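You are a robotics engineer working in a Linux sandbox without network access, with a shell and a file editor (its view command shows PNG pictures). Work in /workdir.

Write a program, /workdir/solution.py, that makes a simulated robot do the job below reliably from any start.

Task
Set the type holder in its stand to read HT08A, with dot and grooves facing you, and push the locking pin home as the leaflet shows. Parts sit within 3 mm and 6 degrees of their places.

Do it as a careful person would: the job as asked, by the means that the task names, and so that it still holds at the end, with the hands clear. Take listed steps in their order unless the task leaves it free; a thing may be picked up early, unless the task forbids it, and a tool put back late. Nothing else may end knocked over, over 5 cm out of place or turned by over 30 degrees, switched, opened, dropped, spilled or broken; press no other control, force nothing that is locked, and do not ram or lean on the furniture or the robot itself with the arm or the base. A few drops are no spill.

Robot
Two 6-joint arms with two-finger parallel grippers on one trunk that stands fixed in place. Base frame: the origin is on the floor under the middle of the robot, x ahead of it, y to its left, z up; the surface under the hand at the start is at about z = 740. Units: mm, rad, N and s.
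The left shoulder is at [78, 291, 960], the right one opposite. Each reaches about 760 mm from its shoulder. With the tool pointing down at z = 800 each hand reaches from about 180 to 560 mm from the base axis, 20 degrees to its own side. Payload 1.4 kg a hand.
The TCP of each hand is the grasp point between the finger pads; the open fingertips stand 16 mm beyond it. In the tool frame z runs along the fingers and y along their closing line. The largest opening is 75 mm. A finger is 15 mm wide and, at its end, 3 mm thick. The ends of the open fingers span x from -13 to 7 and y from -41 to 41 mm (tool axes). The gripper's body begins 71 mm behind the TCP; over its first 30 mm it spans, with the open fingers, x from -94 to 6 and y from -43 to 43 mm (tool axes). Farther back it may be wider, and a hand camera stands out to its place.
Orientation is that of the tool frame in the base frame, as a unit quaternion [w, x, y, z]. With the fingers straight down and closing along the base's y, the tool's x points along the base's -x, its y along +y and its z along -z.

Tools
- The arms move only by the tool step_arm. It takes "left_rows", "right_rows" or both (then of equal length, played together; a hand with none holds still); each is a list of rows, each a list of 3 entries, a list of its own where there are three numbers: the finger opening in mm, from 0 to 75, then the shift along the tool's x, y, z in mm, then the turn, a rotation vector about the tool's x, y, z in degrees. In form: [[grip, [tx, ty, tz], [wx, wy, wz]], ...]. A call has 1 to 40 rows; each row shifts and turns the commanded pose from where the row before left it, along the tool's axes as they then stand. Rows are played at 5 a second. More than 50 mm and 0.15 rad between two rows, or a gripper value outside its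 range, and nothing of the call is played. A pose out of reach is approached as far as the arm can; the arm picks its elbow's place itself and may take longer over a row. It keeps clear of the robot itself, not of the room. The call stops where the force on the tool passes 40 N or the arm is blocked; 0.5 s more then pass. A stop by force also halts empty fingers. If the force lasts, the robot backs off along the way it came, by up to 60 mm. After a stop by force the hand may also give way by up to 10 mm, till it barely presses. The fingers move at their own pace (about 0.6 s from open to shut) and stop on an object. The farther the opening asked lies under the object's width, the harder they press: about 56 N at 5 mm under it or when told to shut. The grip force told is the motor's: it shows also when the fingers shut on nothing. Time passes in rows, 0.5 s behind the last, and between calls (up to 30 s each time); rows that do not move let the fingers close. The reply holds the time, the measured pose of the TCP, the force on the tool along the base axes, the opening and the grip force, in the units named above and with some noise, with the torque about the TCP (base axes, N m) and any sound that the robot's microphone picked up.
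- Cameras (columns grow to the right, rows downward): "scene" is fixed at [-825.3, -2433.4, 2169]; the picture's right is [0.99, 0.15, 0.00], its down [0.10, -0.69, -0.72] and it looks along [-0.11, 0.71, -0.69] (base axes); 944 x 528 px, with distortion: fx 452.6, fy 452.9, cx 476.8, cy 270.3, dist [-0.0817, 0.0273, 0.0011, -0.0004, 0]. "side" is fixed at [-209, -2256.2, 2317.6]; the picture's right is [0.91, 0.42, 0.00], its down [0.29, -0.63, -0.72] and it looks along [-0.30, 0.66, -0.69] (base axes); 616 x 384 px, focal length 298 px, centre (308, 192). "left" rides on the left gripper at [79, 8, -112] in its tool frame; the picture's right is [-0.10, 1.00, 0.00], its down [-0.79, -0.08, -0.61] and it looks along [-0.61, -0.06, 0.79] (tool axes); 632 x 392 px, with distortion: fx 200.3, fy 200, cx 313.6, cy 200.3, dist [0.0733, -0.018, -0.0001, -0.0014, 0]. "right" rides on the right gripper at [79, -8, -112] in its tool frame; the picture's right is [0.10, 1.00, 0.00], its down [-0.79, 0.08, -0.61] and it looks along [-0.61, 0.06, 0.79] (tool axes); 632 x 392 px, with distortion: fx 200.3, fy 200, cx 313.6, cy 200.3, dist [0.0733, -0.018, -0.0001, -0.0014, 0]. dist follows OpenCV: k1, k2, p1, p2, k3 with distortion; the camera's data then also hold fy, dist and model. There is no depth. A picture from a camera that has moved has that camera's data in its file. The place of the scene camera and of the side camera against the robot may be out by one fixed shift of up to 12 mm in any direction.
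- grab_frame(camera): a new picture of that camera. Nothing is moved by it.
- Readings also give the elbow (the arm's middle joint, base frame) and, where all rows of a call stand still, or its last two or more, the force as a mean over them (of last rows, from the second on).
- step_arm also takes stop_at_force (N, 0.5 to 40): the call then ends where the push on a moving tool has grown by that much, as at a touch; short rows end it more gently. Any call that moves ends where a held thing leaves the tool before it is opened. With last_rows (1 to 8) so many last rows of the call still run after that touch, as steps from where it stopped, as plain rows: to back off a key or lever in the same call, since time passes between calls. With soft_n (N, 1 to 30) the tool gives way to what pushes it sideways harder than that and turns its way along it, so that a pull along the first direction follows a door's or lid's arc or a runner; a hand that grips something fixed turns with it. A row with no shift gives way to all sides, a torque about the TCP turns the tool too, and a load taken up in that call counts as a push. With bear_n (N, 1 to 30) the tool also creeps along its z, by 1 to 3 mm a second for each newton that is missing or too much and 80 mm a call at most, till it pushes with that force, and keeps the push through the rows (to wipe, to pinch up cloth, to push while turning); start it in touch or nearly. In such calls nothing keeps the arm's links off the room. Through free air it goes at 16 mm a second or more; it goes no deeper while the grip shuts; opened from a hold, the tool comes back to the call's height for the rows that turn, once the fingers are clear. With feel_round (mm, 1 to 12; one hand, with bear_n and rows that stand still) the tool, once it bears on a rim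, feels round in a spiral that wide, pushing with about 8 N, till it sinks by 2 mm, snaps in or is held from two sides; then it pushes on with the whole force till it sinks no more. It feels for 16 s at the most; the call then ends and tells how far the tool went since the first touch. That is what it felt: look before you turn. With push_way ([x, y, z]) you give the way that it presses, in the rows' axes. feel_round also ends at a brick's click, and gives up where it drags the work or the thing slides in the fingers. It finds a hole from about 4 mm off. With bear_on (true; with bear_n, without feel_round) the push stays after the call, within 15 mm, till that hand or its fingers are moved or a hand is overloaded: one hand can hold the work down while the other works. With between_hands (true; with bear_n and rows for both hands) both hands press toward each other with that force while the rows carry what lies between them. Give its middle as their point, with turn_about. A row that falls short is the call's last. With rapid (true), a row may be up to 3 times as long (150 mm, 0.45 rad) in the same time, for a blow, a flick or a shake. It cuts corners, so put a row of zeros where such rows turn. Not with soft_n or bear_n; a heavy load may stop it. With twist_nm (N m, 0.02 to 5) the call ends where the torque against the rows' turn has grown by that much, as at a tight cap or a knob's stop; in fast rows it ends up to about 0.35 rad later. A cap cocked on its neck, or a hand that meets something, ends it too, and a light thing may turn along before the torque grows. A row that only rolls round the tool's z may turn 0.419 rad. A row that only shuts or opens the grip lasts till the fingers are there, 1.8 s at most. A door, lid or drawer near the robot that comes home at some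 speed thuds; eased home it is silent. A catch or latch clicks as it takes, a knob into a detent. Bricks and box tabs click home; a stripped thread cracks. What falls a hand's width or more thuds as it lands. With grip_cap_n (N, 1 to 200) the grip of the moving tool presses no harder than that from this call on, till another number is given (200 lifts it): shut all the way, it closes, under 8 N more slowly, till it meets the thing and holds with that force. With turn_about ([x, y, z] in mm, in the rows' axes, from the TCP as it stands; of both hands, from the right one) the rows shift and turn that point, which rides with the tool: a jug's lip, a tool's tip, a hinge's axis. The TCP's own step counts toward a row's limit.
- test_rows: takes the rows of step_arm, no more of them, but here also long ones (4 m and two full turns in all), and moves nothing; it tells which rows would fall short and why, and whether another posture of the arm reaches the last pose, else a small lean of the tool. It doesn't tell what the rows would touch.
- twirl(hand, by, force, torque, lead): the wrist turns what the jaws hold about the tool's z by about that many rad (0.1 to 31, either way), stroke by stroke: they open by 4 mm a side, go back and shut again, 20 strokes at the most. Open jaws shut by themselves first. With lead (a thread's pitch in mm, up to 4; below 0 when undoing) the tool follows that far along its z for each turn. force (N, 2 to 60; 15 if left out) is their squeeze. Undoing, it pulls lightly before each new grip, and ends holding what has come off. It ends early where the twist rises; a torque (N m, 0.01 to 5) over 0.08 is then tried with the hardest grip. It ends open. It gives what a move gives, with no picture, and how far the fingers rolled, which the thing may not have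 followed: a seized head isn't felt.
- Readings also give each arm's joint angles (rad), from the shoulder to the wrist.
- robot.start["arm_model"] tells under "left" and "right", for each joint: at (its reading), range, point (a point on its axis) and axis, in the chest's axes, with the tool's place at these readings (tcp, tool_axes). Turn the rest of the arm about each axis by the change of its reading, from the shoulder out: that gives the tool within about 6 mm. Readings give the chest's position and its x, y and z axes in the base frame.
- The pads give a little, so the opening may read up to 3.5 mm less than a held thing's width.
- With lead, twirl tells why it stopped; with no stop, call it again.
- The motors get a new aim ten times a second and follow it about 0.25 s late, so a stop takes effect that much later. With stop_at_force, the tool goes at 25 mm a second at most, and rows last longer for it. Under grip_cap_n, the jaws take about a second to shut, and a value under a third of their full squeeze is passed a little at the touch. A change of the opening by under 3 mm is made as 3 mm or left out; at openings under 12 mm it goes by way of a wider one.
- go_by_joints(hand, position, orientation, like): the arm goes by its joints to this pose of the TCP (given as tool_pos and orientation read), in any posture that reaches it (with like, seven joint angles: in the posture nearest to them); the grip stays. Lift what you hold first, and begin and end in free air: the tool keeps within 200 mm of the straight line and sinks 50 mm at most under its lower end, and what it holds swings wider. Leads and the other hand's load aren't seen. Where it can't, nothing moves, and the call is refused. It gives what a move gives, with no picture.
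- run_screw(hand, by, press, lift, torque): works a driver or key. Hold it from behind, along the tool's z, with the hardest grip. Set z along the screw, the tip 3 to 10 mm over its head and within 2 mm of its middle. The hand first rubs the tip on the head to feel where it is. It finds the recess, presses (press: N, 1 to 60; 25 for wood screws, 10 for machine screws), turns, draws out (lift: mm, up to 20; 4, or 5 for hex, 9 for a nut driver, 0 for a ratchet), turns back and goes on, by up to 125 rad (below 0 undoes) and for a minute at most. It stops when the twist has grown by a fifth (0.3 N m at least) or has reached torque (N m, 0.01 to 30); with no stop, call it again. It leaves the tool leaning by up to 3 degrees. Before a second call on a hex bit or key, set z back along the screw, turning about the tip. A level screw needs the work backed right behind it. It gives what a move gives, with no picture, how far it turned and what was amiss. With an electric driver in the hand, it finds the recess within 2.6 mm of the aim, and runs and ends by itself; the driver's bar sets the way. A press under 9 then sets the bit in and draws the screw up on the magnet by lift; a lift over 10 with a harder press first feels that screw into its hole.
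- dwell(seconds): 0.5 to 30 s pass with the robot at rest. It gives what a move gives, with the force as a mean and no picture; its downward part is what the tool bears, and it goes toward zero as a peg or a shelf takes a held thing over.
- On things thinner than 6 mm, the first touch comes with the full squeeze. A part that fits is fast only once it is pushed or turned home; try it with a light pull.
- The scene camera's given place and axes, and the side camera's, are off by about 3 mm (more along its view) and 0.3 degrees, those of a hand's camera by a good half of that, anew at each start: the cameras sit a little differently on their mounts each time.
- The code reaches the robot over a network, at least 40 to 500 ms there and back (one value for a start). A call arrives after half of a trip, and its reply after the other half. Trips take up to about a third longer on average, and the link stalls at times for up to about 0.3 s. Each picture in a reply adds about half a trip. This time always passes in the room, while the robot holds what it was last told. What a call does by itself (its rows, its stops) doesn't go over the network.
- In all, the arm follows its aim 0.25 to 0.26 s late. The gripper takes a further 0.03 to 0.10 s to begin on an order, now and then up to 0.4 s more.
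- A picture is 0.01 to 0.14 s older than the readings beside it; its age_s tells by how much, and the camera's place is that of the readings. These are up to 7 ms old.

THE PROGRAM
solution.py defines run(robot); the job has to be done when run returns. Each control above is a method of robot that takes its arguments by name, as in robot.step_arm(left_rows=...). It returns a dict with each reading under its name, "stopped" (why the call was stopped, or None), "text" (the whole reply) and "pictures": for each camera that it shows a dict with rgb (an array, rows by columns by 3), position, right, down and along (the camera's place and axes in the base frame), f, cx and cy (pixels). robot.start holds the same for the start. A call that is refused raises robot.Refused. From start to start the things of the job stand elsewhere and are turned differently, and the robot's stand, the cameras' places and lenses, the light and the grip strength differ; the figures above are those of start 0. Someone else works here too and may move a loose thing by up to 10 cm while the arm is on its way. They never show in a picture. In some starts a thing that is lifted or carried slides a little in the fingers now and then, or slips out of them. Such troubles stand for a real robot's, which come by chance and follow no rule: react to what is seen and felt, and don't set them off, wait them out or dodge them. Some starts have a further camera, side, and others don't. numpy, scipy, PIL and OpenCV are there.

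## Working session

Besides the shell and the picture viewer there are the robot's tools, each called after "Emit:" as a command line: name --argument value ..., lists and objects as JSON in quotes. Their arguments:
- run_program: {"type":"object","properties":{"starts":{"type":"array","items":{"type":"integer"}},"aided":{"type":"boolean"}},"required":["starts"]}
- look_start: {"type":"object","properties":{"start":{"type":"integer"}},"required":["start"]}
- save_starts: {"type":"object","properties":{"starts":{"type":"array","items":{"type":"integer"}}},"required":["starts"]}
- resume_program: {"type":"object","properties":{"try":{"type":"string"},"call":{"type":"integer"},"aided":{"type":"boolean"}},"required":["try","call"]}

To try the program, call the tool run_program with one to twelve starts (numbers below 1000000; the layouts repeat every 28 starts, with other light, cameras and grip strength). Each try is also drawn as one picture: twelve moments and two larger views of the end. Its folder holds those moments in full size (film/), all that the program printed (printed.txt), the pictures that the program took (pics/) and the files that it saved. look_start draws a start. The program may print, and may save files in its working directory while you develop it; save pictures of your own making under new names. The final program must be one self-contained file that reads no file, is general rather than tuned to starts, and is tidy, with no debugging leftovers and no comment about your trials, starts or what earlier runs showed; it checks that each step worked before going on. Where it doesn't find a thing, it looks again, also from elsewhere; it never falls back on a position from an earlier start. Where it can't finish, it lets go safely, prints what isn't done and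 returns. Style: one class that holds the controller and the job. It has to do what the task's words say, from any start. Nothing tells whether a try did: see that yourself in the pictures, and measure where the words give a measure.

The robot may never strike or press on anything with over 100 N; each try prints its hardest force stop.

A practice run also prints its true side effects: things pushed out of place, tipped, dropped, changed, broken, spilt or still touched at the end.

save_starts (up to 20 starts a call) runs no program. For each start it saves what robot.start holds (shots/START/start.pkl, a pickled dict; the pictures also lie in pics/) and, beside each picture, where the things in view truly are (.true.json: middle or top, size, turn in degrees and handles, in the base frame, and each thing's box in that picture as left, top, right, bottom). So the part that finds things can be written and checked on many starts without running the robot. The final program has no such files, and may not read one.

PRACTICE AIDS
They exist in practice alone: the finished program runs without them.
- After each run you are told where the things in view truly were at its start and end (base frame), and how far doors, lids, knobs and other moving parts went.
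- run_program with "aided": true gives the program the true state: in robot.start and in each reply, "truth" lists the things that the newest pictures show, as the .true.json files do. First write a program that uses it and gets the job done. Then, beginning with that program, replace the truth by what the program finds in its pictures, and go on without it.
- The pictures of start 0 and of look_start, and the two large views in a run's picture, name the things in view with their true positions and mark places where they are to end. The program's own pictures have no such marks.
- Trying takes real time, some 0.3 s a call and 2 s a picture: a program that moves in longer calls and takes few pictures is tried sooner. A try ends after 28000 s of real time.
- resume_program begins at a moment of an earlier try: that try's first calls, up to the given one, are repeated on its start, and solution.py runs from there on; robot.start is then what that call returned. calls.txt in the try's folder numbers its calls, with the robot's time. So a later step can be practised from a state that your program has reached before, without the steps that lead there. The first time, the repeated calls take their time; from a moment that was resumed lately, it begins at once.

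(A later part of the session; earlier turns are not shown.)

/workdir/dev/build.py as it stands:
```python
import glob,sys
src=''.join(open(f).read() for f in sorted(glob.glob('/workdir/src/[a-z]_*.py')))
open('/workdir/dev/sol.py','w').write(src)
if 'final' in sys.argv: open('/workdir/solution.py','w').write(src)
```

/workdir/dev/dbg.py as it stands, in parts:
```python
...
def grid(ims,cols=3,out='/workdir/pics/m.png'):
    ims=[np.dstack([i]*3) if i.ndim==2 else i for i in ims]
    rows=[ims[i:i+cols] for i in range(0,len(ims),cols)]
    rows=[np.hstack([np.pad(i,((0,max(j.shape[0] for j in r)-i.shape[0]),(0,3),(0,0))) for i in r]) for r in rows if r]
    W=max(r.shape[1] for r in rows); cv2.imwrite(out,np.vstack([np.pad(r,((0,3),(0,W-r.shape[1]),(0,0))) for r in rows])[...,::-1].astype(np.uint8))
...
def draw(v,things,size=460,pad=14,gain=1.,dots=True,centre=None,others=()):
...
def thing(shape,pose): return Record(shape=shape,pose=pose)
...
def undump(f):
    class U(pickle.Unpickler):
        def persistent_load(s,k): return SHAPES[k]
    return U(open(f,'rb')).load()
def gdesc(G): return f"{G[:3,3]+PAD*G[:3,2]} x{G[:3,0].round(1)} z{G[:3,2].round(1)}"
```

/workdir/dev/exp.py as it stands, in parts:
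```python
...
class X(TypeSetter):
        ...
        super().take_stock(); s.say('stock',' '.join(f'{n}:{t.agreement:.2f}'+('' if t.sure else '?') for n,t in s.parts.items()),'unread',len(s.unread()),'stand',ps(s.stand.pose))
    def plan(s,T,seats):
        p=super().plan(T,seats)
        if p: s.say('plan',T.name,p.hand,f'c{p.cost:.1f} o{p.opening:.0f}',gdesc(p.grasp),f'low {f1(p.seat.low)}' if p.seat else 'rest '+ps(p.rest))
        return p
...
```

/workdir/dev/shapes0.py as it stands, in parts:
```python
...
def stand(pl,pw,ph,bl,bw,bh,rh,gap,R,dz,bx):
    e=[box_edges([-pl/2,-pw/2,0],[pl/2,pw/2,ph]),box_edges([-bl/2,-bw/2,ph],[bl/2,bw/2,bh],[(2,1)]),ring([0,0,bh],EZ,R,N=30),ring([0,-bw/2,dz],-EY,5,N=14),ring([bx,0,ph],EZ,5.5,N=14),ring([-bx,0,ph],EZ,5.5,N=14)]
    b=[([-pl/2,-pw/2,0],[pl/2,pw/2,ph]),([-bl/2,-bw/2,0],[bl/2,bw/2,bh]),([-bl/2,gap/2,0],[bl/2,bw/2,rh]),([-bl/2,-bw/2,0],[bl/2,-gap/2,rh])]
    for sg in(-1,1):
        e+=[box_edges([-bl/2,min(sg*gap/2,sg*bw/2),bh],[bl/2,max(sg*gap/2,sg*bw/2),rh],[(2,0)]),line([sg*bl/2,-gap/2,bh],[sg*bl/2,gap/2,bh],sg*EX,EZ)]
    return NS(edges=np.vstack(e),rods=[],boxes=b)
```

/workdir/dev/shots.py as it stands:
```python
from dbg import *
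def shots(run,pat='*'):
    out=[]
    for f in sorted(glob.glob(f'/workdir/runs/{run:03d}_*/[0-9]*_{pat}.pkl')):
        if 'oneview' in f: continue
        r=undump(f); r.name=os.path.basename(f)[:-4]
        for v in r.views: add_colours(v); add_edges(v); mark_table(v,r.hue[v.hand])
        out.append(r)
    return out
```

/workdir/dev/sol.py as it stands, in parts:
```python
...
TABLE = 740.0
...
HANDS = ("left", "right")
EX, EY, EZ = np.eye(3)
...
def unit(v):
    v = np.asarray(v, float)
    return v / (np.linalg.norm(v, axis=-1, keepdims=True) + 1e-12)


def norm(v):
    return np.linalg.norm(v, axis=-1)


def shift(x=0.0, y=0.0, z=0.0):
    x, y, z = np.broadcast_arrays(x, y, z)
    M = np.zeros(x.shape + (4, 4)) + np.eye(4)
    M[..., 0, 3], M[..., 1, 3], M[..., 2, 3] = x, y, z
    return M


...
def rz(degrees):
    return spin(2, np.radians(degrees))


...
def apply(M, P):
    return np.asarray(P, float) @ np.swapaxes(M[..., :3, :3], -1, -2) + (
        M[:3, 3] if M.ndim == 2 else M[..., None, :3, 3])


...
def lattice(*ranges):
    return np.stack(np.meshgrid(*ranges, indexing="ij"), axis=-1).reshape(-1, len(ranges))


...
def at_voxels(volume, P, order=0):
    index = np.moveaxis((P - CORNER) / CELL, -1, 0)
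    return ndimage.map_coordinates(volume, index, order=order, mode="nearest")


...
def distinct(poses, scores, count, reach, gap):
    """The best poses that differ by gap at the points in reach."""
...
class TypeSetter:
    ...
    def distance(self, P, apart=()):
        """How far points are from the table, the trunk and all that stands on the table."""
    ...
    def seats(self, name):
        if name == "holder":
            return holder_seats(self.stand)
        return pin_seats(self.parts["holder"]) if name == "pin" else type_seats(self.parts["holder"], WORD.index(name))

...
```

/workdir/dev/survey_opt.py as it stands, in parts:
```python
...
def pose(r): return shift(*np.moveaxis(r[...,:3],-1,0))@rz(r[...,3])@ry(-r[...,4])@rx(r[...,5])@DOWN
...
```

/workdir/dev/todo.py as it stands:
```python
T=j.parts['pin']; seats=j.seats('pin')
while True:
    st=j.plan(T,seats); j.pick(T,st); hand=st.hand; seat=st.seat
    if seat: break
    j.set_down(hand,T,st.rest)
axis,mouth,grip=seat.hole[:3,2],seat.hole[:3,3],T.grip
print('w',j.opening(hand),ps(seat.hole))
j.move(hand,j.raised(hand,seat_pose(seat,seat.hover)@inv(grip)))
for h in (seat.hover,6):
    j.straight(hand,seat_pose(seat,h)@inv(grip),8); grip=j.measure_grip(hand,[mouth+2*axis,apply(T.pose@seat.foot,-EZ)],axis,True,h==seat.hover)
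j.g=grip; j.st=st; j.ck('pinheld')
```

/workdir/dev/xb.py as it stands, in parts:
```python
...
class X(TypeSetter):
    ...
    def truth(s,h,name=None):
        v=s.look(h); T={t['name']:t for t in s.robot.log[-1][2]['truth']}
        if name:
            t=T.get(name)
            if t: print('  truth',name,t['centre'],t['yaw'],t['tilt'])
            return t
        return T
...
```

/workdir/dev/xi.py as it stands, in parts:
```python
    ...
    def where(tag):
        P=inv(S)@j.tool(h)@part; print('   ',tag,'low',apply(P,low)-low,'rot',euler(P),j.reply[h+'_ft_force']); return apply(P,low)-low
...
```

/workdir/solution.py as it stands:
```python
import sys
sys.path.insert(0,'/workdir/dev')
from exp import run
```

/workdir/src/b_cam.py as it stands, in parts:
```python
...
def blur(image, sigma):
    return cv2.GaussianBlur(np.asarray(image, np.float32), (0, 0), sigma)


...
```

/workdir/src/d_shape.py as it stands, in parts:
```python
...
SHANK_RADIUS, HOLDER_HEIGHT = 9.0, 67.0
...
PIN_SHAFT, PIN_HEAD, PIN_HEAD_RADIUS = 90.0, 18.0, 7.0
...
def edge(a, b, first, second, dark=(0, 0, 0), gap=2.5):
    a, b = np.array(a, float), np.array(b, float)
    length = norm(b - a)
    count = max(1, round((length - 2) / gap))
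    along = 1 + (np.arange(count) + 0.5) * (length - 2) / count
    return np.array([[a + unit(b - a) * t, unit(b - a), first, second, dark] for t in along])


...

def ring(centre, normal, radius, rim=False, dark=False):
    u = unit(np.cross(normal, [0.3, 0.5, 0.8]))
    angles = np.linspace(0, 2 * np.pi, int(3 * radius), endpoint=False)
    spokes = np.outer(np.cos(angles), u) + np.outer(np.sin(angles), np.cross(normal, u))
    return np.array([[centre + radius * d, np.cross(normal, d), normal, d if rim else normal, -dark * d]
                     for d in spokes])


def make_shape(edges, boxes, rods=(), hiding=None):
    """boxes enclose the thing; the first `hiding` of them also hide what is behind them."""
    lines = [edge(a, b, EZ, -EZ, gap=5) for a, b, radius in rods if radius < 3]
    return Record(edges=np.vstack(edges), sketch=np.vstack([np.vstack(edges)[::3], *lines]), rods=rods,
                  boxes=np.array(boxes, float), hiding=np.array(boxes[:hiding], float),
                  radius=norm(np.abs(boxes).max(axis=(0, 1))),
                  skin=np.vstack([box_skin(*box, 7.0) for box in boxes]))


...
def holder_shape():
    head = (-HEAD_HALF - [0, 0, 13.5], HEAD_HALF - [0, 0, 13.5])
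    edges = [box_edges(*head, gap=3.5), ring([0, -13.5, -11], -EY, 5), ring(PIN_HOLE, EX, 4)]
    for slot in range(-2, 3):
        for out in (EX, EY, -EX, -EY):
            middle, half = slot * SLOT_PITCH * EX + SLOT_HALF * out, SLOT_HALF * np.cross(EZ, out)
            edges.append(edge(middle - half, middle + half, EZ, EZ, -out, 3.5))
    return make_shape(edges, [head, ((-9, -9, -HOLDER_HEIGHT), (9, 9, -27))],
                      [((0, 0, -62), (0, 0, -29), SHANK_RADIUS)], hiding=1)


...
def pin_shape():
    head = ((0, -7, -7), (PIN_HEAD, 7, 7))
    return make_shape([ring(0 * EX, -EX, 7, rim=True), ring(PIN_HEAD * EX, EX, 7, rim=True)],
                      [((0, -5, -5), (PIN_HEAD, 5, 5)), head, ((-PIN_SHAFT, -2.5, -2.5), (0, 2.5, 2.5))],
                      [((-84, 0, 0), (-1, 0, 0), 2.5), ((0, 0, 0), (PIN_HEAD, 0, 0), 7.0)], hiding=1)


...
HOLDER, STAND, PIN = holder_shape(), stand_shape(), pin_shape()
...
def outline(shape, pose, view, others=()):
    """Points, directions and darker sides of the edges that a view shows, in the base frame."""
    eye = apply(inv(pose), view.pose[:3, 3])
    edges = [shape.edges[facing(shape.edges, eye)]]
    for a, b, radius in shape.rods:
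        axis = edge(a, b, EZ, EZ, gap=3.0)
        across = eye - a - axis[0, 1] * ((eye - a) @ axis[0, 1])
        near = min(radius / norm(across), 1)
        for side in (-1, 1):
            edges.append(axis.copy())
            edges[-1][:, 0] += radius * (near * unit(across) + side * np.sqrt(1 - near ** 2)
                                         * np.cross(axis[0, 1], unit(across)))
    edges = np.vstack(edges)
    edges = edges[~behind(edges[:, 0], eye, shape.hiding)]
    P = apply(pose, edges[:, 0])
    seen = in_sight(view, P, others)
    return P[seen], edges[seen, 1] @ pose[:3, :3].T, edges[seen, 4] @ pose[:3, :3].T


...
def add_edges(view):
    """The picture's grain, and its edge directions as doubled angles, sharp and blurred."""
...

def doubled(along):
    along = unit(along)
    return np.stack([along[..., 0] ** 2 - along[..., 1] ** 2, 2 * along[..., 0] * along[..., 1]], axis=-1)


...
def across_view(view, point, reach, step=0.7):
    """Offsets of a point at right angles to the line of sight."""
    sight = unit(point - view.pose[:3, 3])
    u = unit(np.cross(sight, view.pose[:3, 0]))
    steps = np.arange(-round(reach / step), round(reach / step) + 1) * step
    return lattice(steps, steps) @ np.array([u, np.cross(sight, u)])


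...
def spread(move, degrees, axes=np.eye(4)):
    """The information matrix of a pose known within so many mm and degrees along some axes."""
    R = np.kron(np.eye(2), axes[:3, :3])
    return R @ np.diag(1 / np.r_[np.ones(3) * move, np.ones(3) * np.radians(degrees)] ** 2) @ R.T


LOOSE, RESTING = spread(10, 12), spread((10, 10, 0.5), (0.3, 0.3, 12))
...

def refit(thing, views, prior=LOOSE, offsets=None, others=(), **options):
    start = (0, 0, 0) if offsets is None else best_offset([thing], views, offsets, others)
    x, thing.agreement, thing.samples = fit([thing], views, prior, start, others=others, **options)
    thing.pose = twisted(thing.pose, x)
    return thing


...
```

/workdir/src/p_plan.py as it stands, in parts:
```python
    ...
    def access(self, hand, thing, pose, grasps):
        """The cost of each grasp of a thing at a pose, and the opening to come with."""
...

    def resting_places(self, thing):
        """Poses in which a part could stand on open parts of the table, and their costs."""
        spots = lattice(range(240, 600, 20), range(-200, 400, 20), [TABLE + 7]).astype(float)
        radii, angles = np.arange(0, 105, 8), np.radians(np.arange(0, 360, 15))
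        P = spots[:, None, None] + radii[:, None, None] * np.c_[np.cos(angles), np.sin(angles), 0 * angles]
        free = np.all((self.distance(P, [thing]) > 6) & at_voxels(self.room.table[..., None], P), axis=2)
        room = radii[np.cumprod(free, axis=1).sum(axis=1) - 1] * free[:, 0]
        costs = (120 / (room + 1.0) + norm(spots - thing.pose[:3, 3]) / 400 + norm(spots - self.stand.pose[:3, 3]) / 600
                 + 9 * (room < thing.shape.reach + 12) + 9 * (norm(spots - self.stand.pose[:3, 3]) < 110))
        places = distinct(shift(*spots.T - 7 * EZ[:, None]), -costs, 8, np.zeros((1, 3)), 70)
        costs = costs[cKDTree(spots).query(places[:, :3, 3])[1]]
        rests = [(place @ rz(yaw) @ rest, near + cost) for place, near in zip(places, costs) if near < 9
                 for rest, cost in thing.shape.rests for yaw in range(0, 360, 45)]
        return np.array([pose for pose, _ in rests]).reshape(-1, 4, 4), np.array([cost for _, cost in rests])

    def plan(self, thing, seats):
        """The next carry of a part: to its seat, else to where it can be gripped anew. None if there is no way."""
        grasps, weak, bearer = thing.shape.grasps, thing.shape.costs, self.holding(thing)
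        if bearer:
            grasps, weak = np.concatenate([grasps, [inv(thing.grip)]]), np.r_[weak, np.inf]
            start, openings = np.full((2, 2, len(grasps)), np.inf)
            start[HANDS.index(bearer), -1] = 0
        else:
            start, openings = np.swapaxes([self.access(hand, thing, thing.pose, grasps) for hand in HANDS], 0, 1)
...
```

View /workdir/pics/m.png

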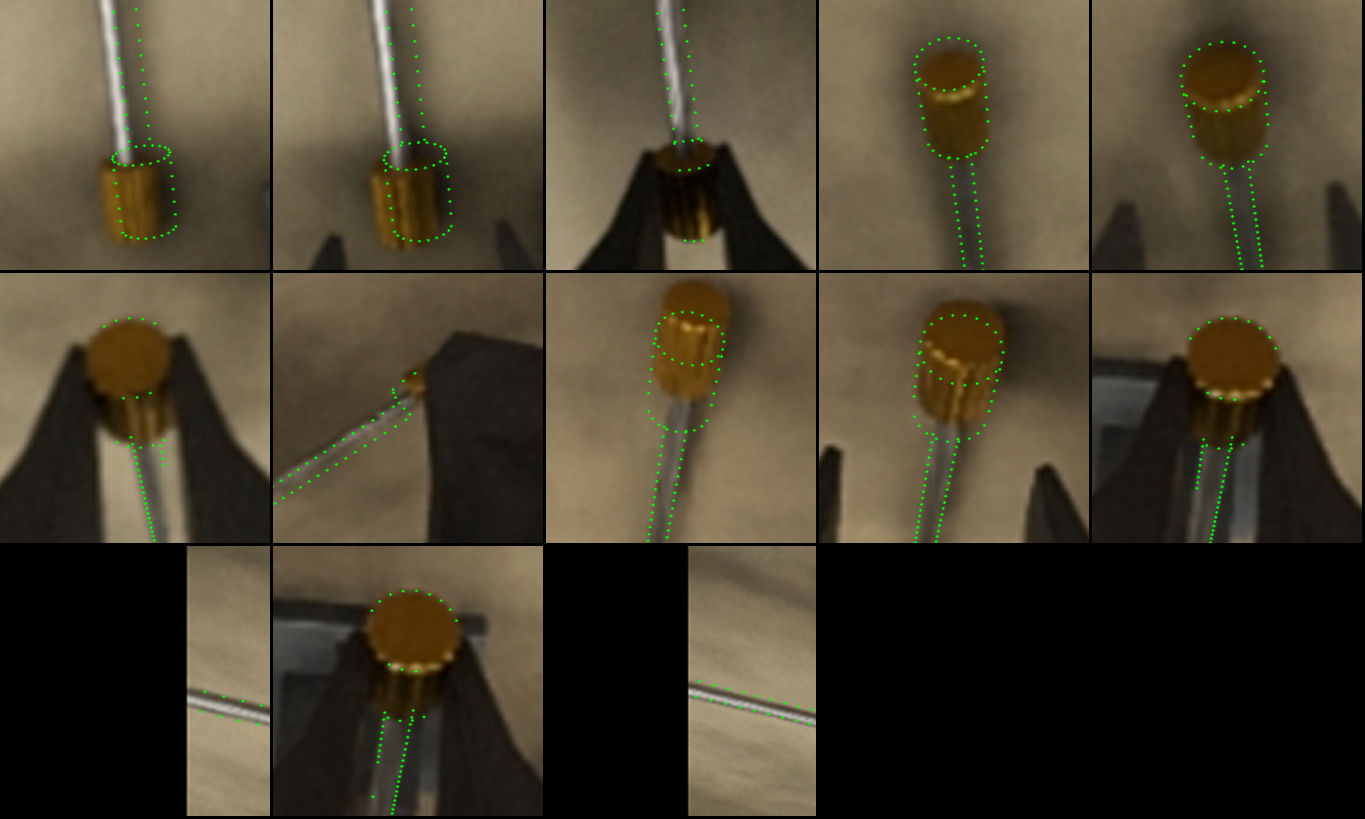

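```bash
cd /workdir; python3 - <<'E'
p='src/d_shape.py'; s=open(p).read()
s=s.replace('''def ring(centre, normal, radius, rim=False, dark=False):''','''def ring(centre, normal, radius, rim=False, dark=False):''')
s=s.replace('''    return np.array([[centre + radius * d, np.cross(normal, d), normal, d if rim else normal, -dark * d]
                     for d in spokes])''','''    return np.array([[centre + radius * d, np.cross(normal, d), normal, d if rim else normal,
                      -dark * unit(d + rim * normal)] for d in spokes])''')
s=s.replace('''    """boxes enclose the thing; the first `hiding` of them also hide what is behind them."""
    lines = [edge(a, b, EZ, -EZ, gap=5) for a, b, radius in rods if radius < 3]''','''    """boxes enclose the thing; the first `hiding` of them also hide what is behind them.

    A rod has two ends, a radius, and 1 if it is darker than its surroundings or -1 if lighter."""
    lines = [edge(a, b, EZ, -EZ, gap=5) for a, b, radius, _ in rods if radius < 3]''')
s=s.replace("[((0, 0, -62), (0, 0, -29), SHANK_RADIUS)]","[((0, 0, -62), (0, 0, -29), SHANK_RADIUS, 0)]")
s=s.replace('''[ring(0 * EX, -EX, 7, rim=True), ring(PIN_HEAD * EX, EX, 7, rim=True)],''','''[ring(0 * EX, -EX, 7, rim=True, dark=True), ring(PIN_HEAD * EX, EX, 7, rim=True, dark=True)],''')
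s=s.replace("[((-84, 0, 0), (-1, 0, 0), 2.5), ((0, 0, 0), (PIN_HEAD, 0, 0), 7.0)]","[((-84, 0, 0), (-1, 0, 0), 2.5, -1), ((0, 0, 0), (PIN_HEAD, 0, 0), 7.0, 1)]")
s=s.replace('''    for a, b, radius in shape.rods:
        axis = edge(a, b, EZ, EZ, gap=3.0)''','''    for a, b, radius, dark in shape.rods:
        axis = edge(a, b, EZ, EZ, gap=3.0 if radius < 3 else 2.0)''')
s=s.replace('''            edges.append(axis.copy())
            edges[-1][:, 0] += radius * (near * unit(across) + side * np.sqrt(1 - near ** 2)
                                         * np.cross(axis[0, 1], unit(across)))
''','''            out = near * unit(across) + side * np.sqrt(1 - near ** 2) * np.cross(axis[0, 1], unit(across))
            edges.append(axis + np.outer((radius, 0, 0, 0, -dark), out))
''')
s=s.replace('''def doubled(along):''','''def fit_for(shape, views):
    """The views to fit a shape in. For the pin they show blue over red: brass dark, steel light and no shadows."""
    if shape is not PIN:
        return views
    for view in views:
        if not hasattr(view, "tinted"):
            smooth = blur(view.rgb, 0.7) + 5
            view.tinted = Record(lens=view.lens, clear=view.clear,
                                 rgb=np.dstack([150 * np.minimum(smooth[..., 2] / smooth[..., 0], 1.3)] * 3))
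            add_edges(view.tinted)
        view.tinted.pose = view.pose
    return [view.tinted for view in views]


def doubled(along):''')
s=s.replace('''def refit(thing, views, prior=LOOSE, offsets=None, others=(), **options):
''','''def refit(thing, views, prior=LOOSE, offsets=None, others=(), **options):
    views = fit_for(thing.shape, views)
''')
open(p,'w').write(s)
E
grep -n "def blur" -A3 src/b_cam.py; python3 dev/build.py
cat > dev/tmp5.py <<'E'
from shots import *
ims=[]
H=lambda T:thing(make_shape([ring(0*EX,EX,7)],[((-25,-9,-9),(18,9,9))]),T.pose)
for r in shots(44):
    T=r.things[0]; V=r.views
    if 'place' in r.name:
        T.pose=r.before; refit(T,V,spread((2,2,.4),(.4,.4,3)),across_view(V[0],T.pose[:3,3],6)*[1,1,0],r.others,reaches=(3,2,1.5,1.5),wobble=.2)
    else: refit(T,V,spread((3,.7,3),(.7,4,.7),r.tools[V[0].hand]),others=r.others,wobble=.3)
    print(r.name,f'{T.agreement:.2f} {T.samples}',apply(T.pose,[-36,0,0]),r.truth and (r.truth['centre'],r.truth['yaw']))
    for v in fit_for(PIN,V): ims.append(draw(v,[T],size=270,centre=H(T),pad=6))
grid(ims,5)
E
cd dev; python3 tmp5.py
```

```text
66:def blur(image, sigma):
67-    return cv2.GaussianBlur(np.asarray(image, np.float32), (0, 0), sigma)
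68-
69-
319_place 0.55 100.0 [ 275.69 -119.52  743.91] ([281.0, -115.0, 745.0], -4.0)
321_place 0.43 101.0 [ 274.53 -119.97  743.93] ([281.0, -115.0, 745.0], -4.0)
328_grip 0.59 73.0 [377.   378.01 762.17] ([383.0, 382.0, 773.0], -90.0)
340_place 0.48 99.0 [379.01 388.56 745.75] ([384.0, 387.0, 745.0], -90.0)
342_place 0.58 97.0 [378.6  388.44 745.65] ([384.0, 387.0, 745.0], -90.0)
352_grip 0.43 113.0 [562.89 -59.51 764.86] ([567.0, -58.0, 766.0], 179.0)
366_place 0.52 99.0 [558.41 -59.44 745.62] ([565.0, -57.0, 745.0], 179.0)
368_place 0.52 98.0 [560.55 -57.6  745.52] ([565.0, -57.0, 745.0], 179.0)
382_grip 0.32 101.0 [455.11 -20.34 804.15] ([460.0, -27.0, 806.0], -90.0)
385_grip 0.33 108.0 [456.11  -7.62 806.29] ([461.0, -12.0, 807.0], -90.0)
```

View /workdir/pics/m.png

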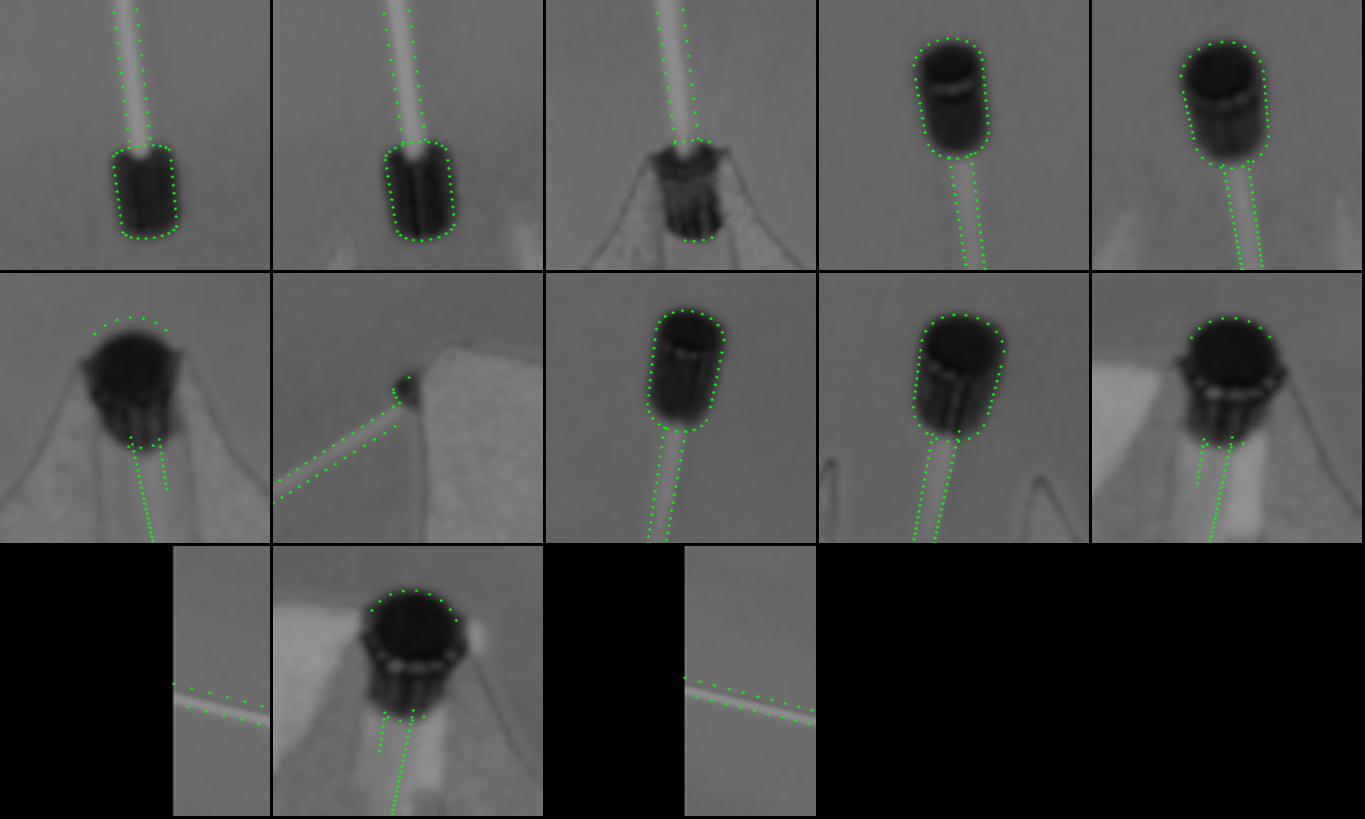

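```bash
cd /workdir; python3 - <<'E'
p='src/d_shape.py'; s=open(p).read()
s=s.replace("(-1, 0, 0), 2.5, -1)","(-1, 0, 0), 2.2, -1)")
s=s.replace("angles = np.linspace(0, 2 * np.pi, int(3 * radius), endpoint=False)","angles = np.linspace(0, 2 * np.pi, int((3 + 3 * rim) * radius), endpoint=False)")
s=s.replace("gap=3.0 if radius < 3 else 2.0","gap=3.0 if dark < 1 else 1.3")
open(p,'w').write(s)
p='src/p_plan.py'; s=open(p).read()
a=s.index("    def resting_places("); b=s.index("    def plan(")
s=s[:a]+'''    def resting_places(self, thing):
        """Poses in which a part could stand on open parts of the table, and their costs."""
        def room(P):
            return np.where(at_voxels(self.room.table[..., None], P), self.distance(P * [1, 1, 0] + (TABLE + 7) * EZ, [thing]), 0)

        spots, radii = lattice(range(240, 600, 20), range(-200, 400, 20), [TABLE]), np.arange(0, 105, 8)
        spokes = rz(np.arange(0, 360, 15))[:, :3, 0]
        free = np.all(room(spots[:, None, None] + radii[:, None, None] * spokes) > 6, axis=2)
        free = radii[np.cumprod(free, axis=1).sum(axis=1) - 1] * free[:, 0]
        to_stand = norm(spots - self.stand.pose[:3, 3])
        costs = (120 / (free + 1.0) + norm(spots - thing.pose[:3, 3]) / 400 + to_stand / 600
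                 + 9 * (free < min(thing.shape.reach, 30) + 10) + 9 * (to_stand < 110))
        places = distinct(shift(*spots.T), -costs, 10, np.zeros((1, 3)), 60)
        costs = costs[cKDTree(spots).query(places[:, :3, 3])[1]]
        rests = [(place @ rz(yaw) @ rest, near + cost) for place, near in zip(places, costs) if near < 9
                 for rest, cost in thing.shape.rests for yaw in range(0, 360, 45)]
        poses, costs = np.array([pose for pose, _ in rests]).reshape(-1, 4, 4), np.array([cost for _, cost in rests])
        ends = np.vstack([apply(poses, ends) for ends in thing.shape.boxes[[0, -1]].transpose(1, 0, 2)[None]]) if False else None
        P = apply(poses, thing.shape.skin[::4])
        fits = np.all(room(P[:, :, None] + 14 * spokes[::4]) > 6, axis=(1, 2))
        return poses[fits], costs[fits]

'''+s[b:]
s=s.replace('''        ends = np.vstack([apply(poses, ends) for ends in thing.shape.boxes[[0, -1]].transpose(1, 0, 2)[None]]) if False else None
''','')
open(p,'w').write(s)
E
python3 dev/build.py
cat > dev/tmp5.py <<'E'
from exp import *
import exp; exp.LOG=sys.stdout
j=undump('/workdir/dev/ck/run/11_578.9.pkl'); j.robot=Record(n=0)
T=j.parts['pin']; seats=j.seats('pin')
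for h in HANDS:
    c,o=j.access(h,T,T.pose,PIN.grasps); k=np.argsort(c+PIN.costs)[:3]; print(h,np.isfinite(c).sum(),[(gdesc(PIN.grasps[i]),c[i].round(1),PIN.costs[i].round(1)) for i in k])
t=time.time(); R,c=j.resting_places(T); print(len(R),time.time()-t,np.unique((R@shift(-12))[:,:2,3].round(),axis=0).tolist())
for _ in range(3):
    t=time.time(); p=j.plan(T,seats); print(round(time.time()-t,1))
    if p.seat: break
    T.pose=p.rest
E
cd dev; python3 tmp5.py
```

```text
left 15 [('[6. 0. 4.] x[-1.  0.  0.] z[-0.  0. -1.]', np.float64(1.0), np.float64(3.0)), ('[9. 0. 4.] x[-1.  0.  0.] z[-0.  0. -1.]', np.float64(1.1), np.float64(3.0)), ('[6. 0. 2.] x[-1.  0.  0.] z[-0.  0. -1.]', np.float64(1.3), np.float64(2.8))]
right 28 [('[6. 0. 4.] x[-1.   0.   0.2] z[-0.2  0.  -1. ]', np.float64(1.0), np.float64(2.7)), ('[6. 0. 2.] x[-1.   0.   0.2] z[-0.2  0.  -1. ]', np.float64(1.2), np.float64(2.4)), ('[9. 0. 4.] x[-1.   0.   0.2] z[-0.2  0.  -1. ]', np.float64(0.9), np.float64(2.8))]
53 0.127793550491333 [[260.0, -160.0], [260.0, -80.0], [260.0, 0.0], [320.0, -140.0], [320.0, 340.0], [380.0, 360.0], [420.0, -120.0], [460.0, -60.0], [540.0, -60.0], [560.0, 0.0]]
[0 t579] plan pin right c19.7 o30 [6. 0. 4.] x[-1.   0.   0.2] z[-0.2  0.  -1. ] rest [451.53 -51.53 747.66] [  0.   -2.9 135. ]
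0.9
[0 t579] plan pin right c8.2 o30 [12. -0.  2.] x[ 0.9 -0.  -0.5] z[-0.5  0.  -0.9] low [0. 0. 0.]
0.7
```

```bash
cd /workdir; sed -n 55,148p src/f_read.py; sed -n 1,20p src/a_geom.py
```

```text
PATTERNS = face_patterns()
LETTERED = {letter: make_shape([TYPE.edges, letter_edges(letter)], TYPE.boxes) for letter in LETTERS}


def detailed(thing):
    """A thing's shape with all the edges that are known of it."""
    return LETTERED[thing.name] if thing.shape is TYPE and getattr(thing, "sure", False) else thing.shape


def read_face(view, face, others):
    """Evidence for each letter on a face, against its being blank."""
    corners = apply(face, lattice((-5, 5), (-5, 5), [0.5]))
    if unit(view.pose[:3, 3] - face[:3, 3]) @ face[:3, 2] < 0.25 or not in_sight(view, corners, others).all():
        return np.zeros(len(LETTERS))
    uv = project(view, apply(face, FACE))
    J = np.stack([uv[13, 12] - uv[12, 12], uv[12, 13] - uv[12, 12]], axis=1)
    waves = np.stack(np.meshgrid(np.fft.fftfreq(40), np.fft.rfftfreq(40), indexing="ij"), axis=-1)
    fading = np.exp(-0.5 * (2 * np.pi * 0.75 * norm(waves @ np.linalg.inv(J))) ** 2)
    patterns = np.fft.irfft2(PATTERNS * fading)[:, 12:28, 12:28].reshape(len(PATTERNS), -1)
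    nudges = lattice(*[np.arange(-3, 4) * 0.4] * 2)
    seen = sample(view.grey, uv[4:20, 4:20].reshape(-1, 2) + nudges[:, None], cv2.INTER_CUBIC)
    plain = np.linalg.qr(np.c_[patterns[len(LETTERS):].T, np.ones(256)])[0]
    letters, seen = (A - A @ plain @ plain.T for A in (patterns[:len(LETTERS)], seen))
    overlap, power = seen @ letters.T, np.sum(letters ** 2, axis=1)
    contrast = np.maximum(overlap / power, 0.3)
    total = np.sum(seen ** 2, axis=1, keepdims=True) + 256 * 0.02 ** 2
    left = 1 - (2 * contrast * overlap - contrast ** 2 * power) / total
    details = min(256 * abs(np.linalg.det(J)), 200) / 15
    return np.max(-details * np.log(left) - 0.6 * norm(nudges)[:, None] ** 2, axis=0)


def read_type(thing, views, others=()):
    """Adds pictures to what is known of a type's name, and turns its pose so that its letters are on top and in front."""
    tally = getattr(thing, "tally", 0) + np.array(
        [sum((read_face(view, thing.pose @ turn @ face, others) for view in views for face in LETTER_FACES),
             np.zeros(len(LETTERS))) for turn in TYPE_TURNS])
    turn, letter = np.unravel_index(tally.argmax(), tally.shape)
    thing.pose, thing.name, thing.evidence = thing.pose @ TYPE_TURNS[turn], LETTERS[letter], tally.max()
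    thing.tally = tally[angle_between((TYPE_TURNS[turn] @ TYPE_TURNS)[:, None], TYPE_TURNS).argmin(axis=1)]
    thing.sure = thing.evidence > max(READABLE, np.sort(tally.ravel())[-2] + 9)


def type_poses(seed, black, views):
    """Likely poses of a type that covers the seed: standing, lying or leaning."""
    steps = np.arange(-3, 4) * 2.5
    spots, along = seed[:2] + lattice(steps, steps), shift(z=np.arange(-16, 17, 4))
    families = [(shift(*spots.T, TABLE + 21.5 + floor), range(0, 90, 15), 2) for floor in (0, PLATE)]
    families += [(shift(*spots[::2].T, TABLE + 7)[:, None, None] @ pointing(10, 0, 0)[:18, None] @ ry(90) @ along, [0], 3),
                 (shift(*(seed + lattice(*[steps[1:-1]] * 3)[::2]).T)[:, None, None] @ pointing(15)[:, None] @ ry(90) @ along,
                  range(0, 90, 30), 4)]
    shell = np.array([(15 * np.cos(a), 15 * np.sin(a), z) for z in (-12, 0, 12) for a in np.arange(6) + 0.5])
    likely = []
    for poses, rolls, count in families:
        poses = poses.reshape(-1, 4, 4)
        line = apply(poses, np.outer(np.linspace(-17, 17, 5), EZ))
        fill = at_voxels(black, line, 1).mean(axis=1) - (line[..., 2].min(axis=1) < TABLE + 2)
        poses, fill = poses[np.argsort(-fill)[:1500]], np.sort(fill)[::-1][:1500]
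        fill -= 0.4 * at_voxels(black, apply(poses, shell), 1).mean(axis=1)
        poses = distinct(poses, fill, 150 // len(rolls), np.outer((-20, 20), EZ), 3)
        poses = (poses[:, None] @ rz(rolls)).reshape(-1, 4, 4)
        likely.append(distinct(poses, edge_score(TYPE.edges[::4], poses, views, 1), count, TYPE.skin[::12], 14))
    poses, scores = climb(TYPE.edges[::3], np.concatenate(likely), views, [(1.2, 4, 1), (1, 3, 0), (0.6, 2, 0)], tries=25)
    return distinct(poses, scores, 3, np.outer((-20, 20), EZ), 4)


def find_types(views, votes, region, others, tries=26):
    """Everything in the region that may be a type, best first."""
    black = votes[BLACK] / (votes.sum(axis=0) + 0.5) * region * ~inside_things(others, 1)
    peaks, found = ndimage.gaussian_filter(black, 1), []
    for _ in range(tries):
        if peaks.max() < 0.35:
            break
        seed = VOXELS[peaks.argmax()]
        peaks[(norm(VOXELS - seed) < 12).reshape(GRID)] = 0
        near, known = views_of(views, seed), [*others, *(thing for thing in found if thing.evidence > READABLE)]
        fits = [refit(Record(shape=TYPE, pose=pose), near, others=known, reaches=(3, 2, 1.5, 1.5))
                for pose in type_poses(seed, ndimage.gaussian_filter(black, 0.6), near)]
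        for thing in fits:
            read_type(thing, near, known)
        found.append(max(fits, key=merit))
        peaks[inside_things(found[-1:], 6)] = 0
        black[inside_things(found[-1:], 2)] *= found[-1].evidence < READABLE
    found.sort(key=merit, reverse=True)
    return [thing for i, thing in enumerate(found) if all(overlap(thing, other) < 0.15 for other in found[:i])]


def merit(thing):
    return thing.evidence + 100 * thing.agreement


def overlap(thing, other):
    inner = lattice((-4, 4), (-4, 4), (-18, -9, 0, 9, 18))
    return np.mean(box_distance(apply(inv(other.pose) @ thing.pose, inner), other.shape.boxes) < 0)
"""Sets the type holder in its stand to read HT08A and locks it with the pin."""
from functools import lru_cache
from types import SimpleNamespace as Record

import cv2
import numpy as np
from scipy import ndimage, sparse
from scipy.spatial import ConvexHull, cKDTree
from scipy.spatial.transform import Rotation

TABLE = 740.0
SHOULDER_Z = 960.0
HANDS = ("left", "right")
EX, EY, EZ = np.eye(3)


# ---------------------------------------------------------------- frames

def unit(v):
    v = np.asarray(v, float)
```

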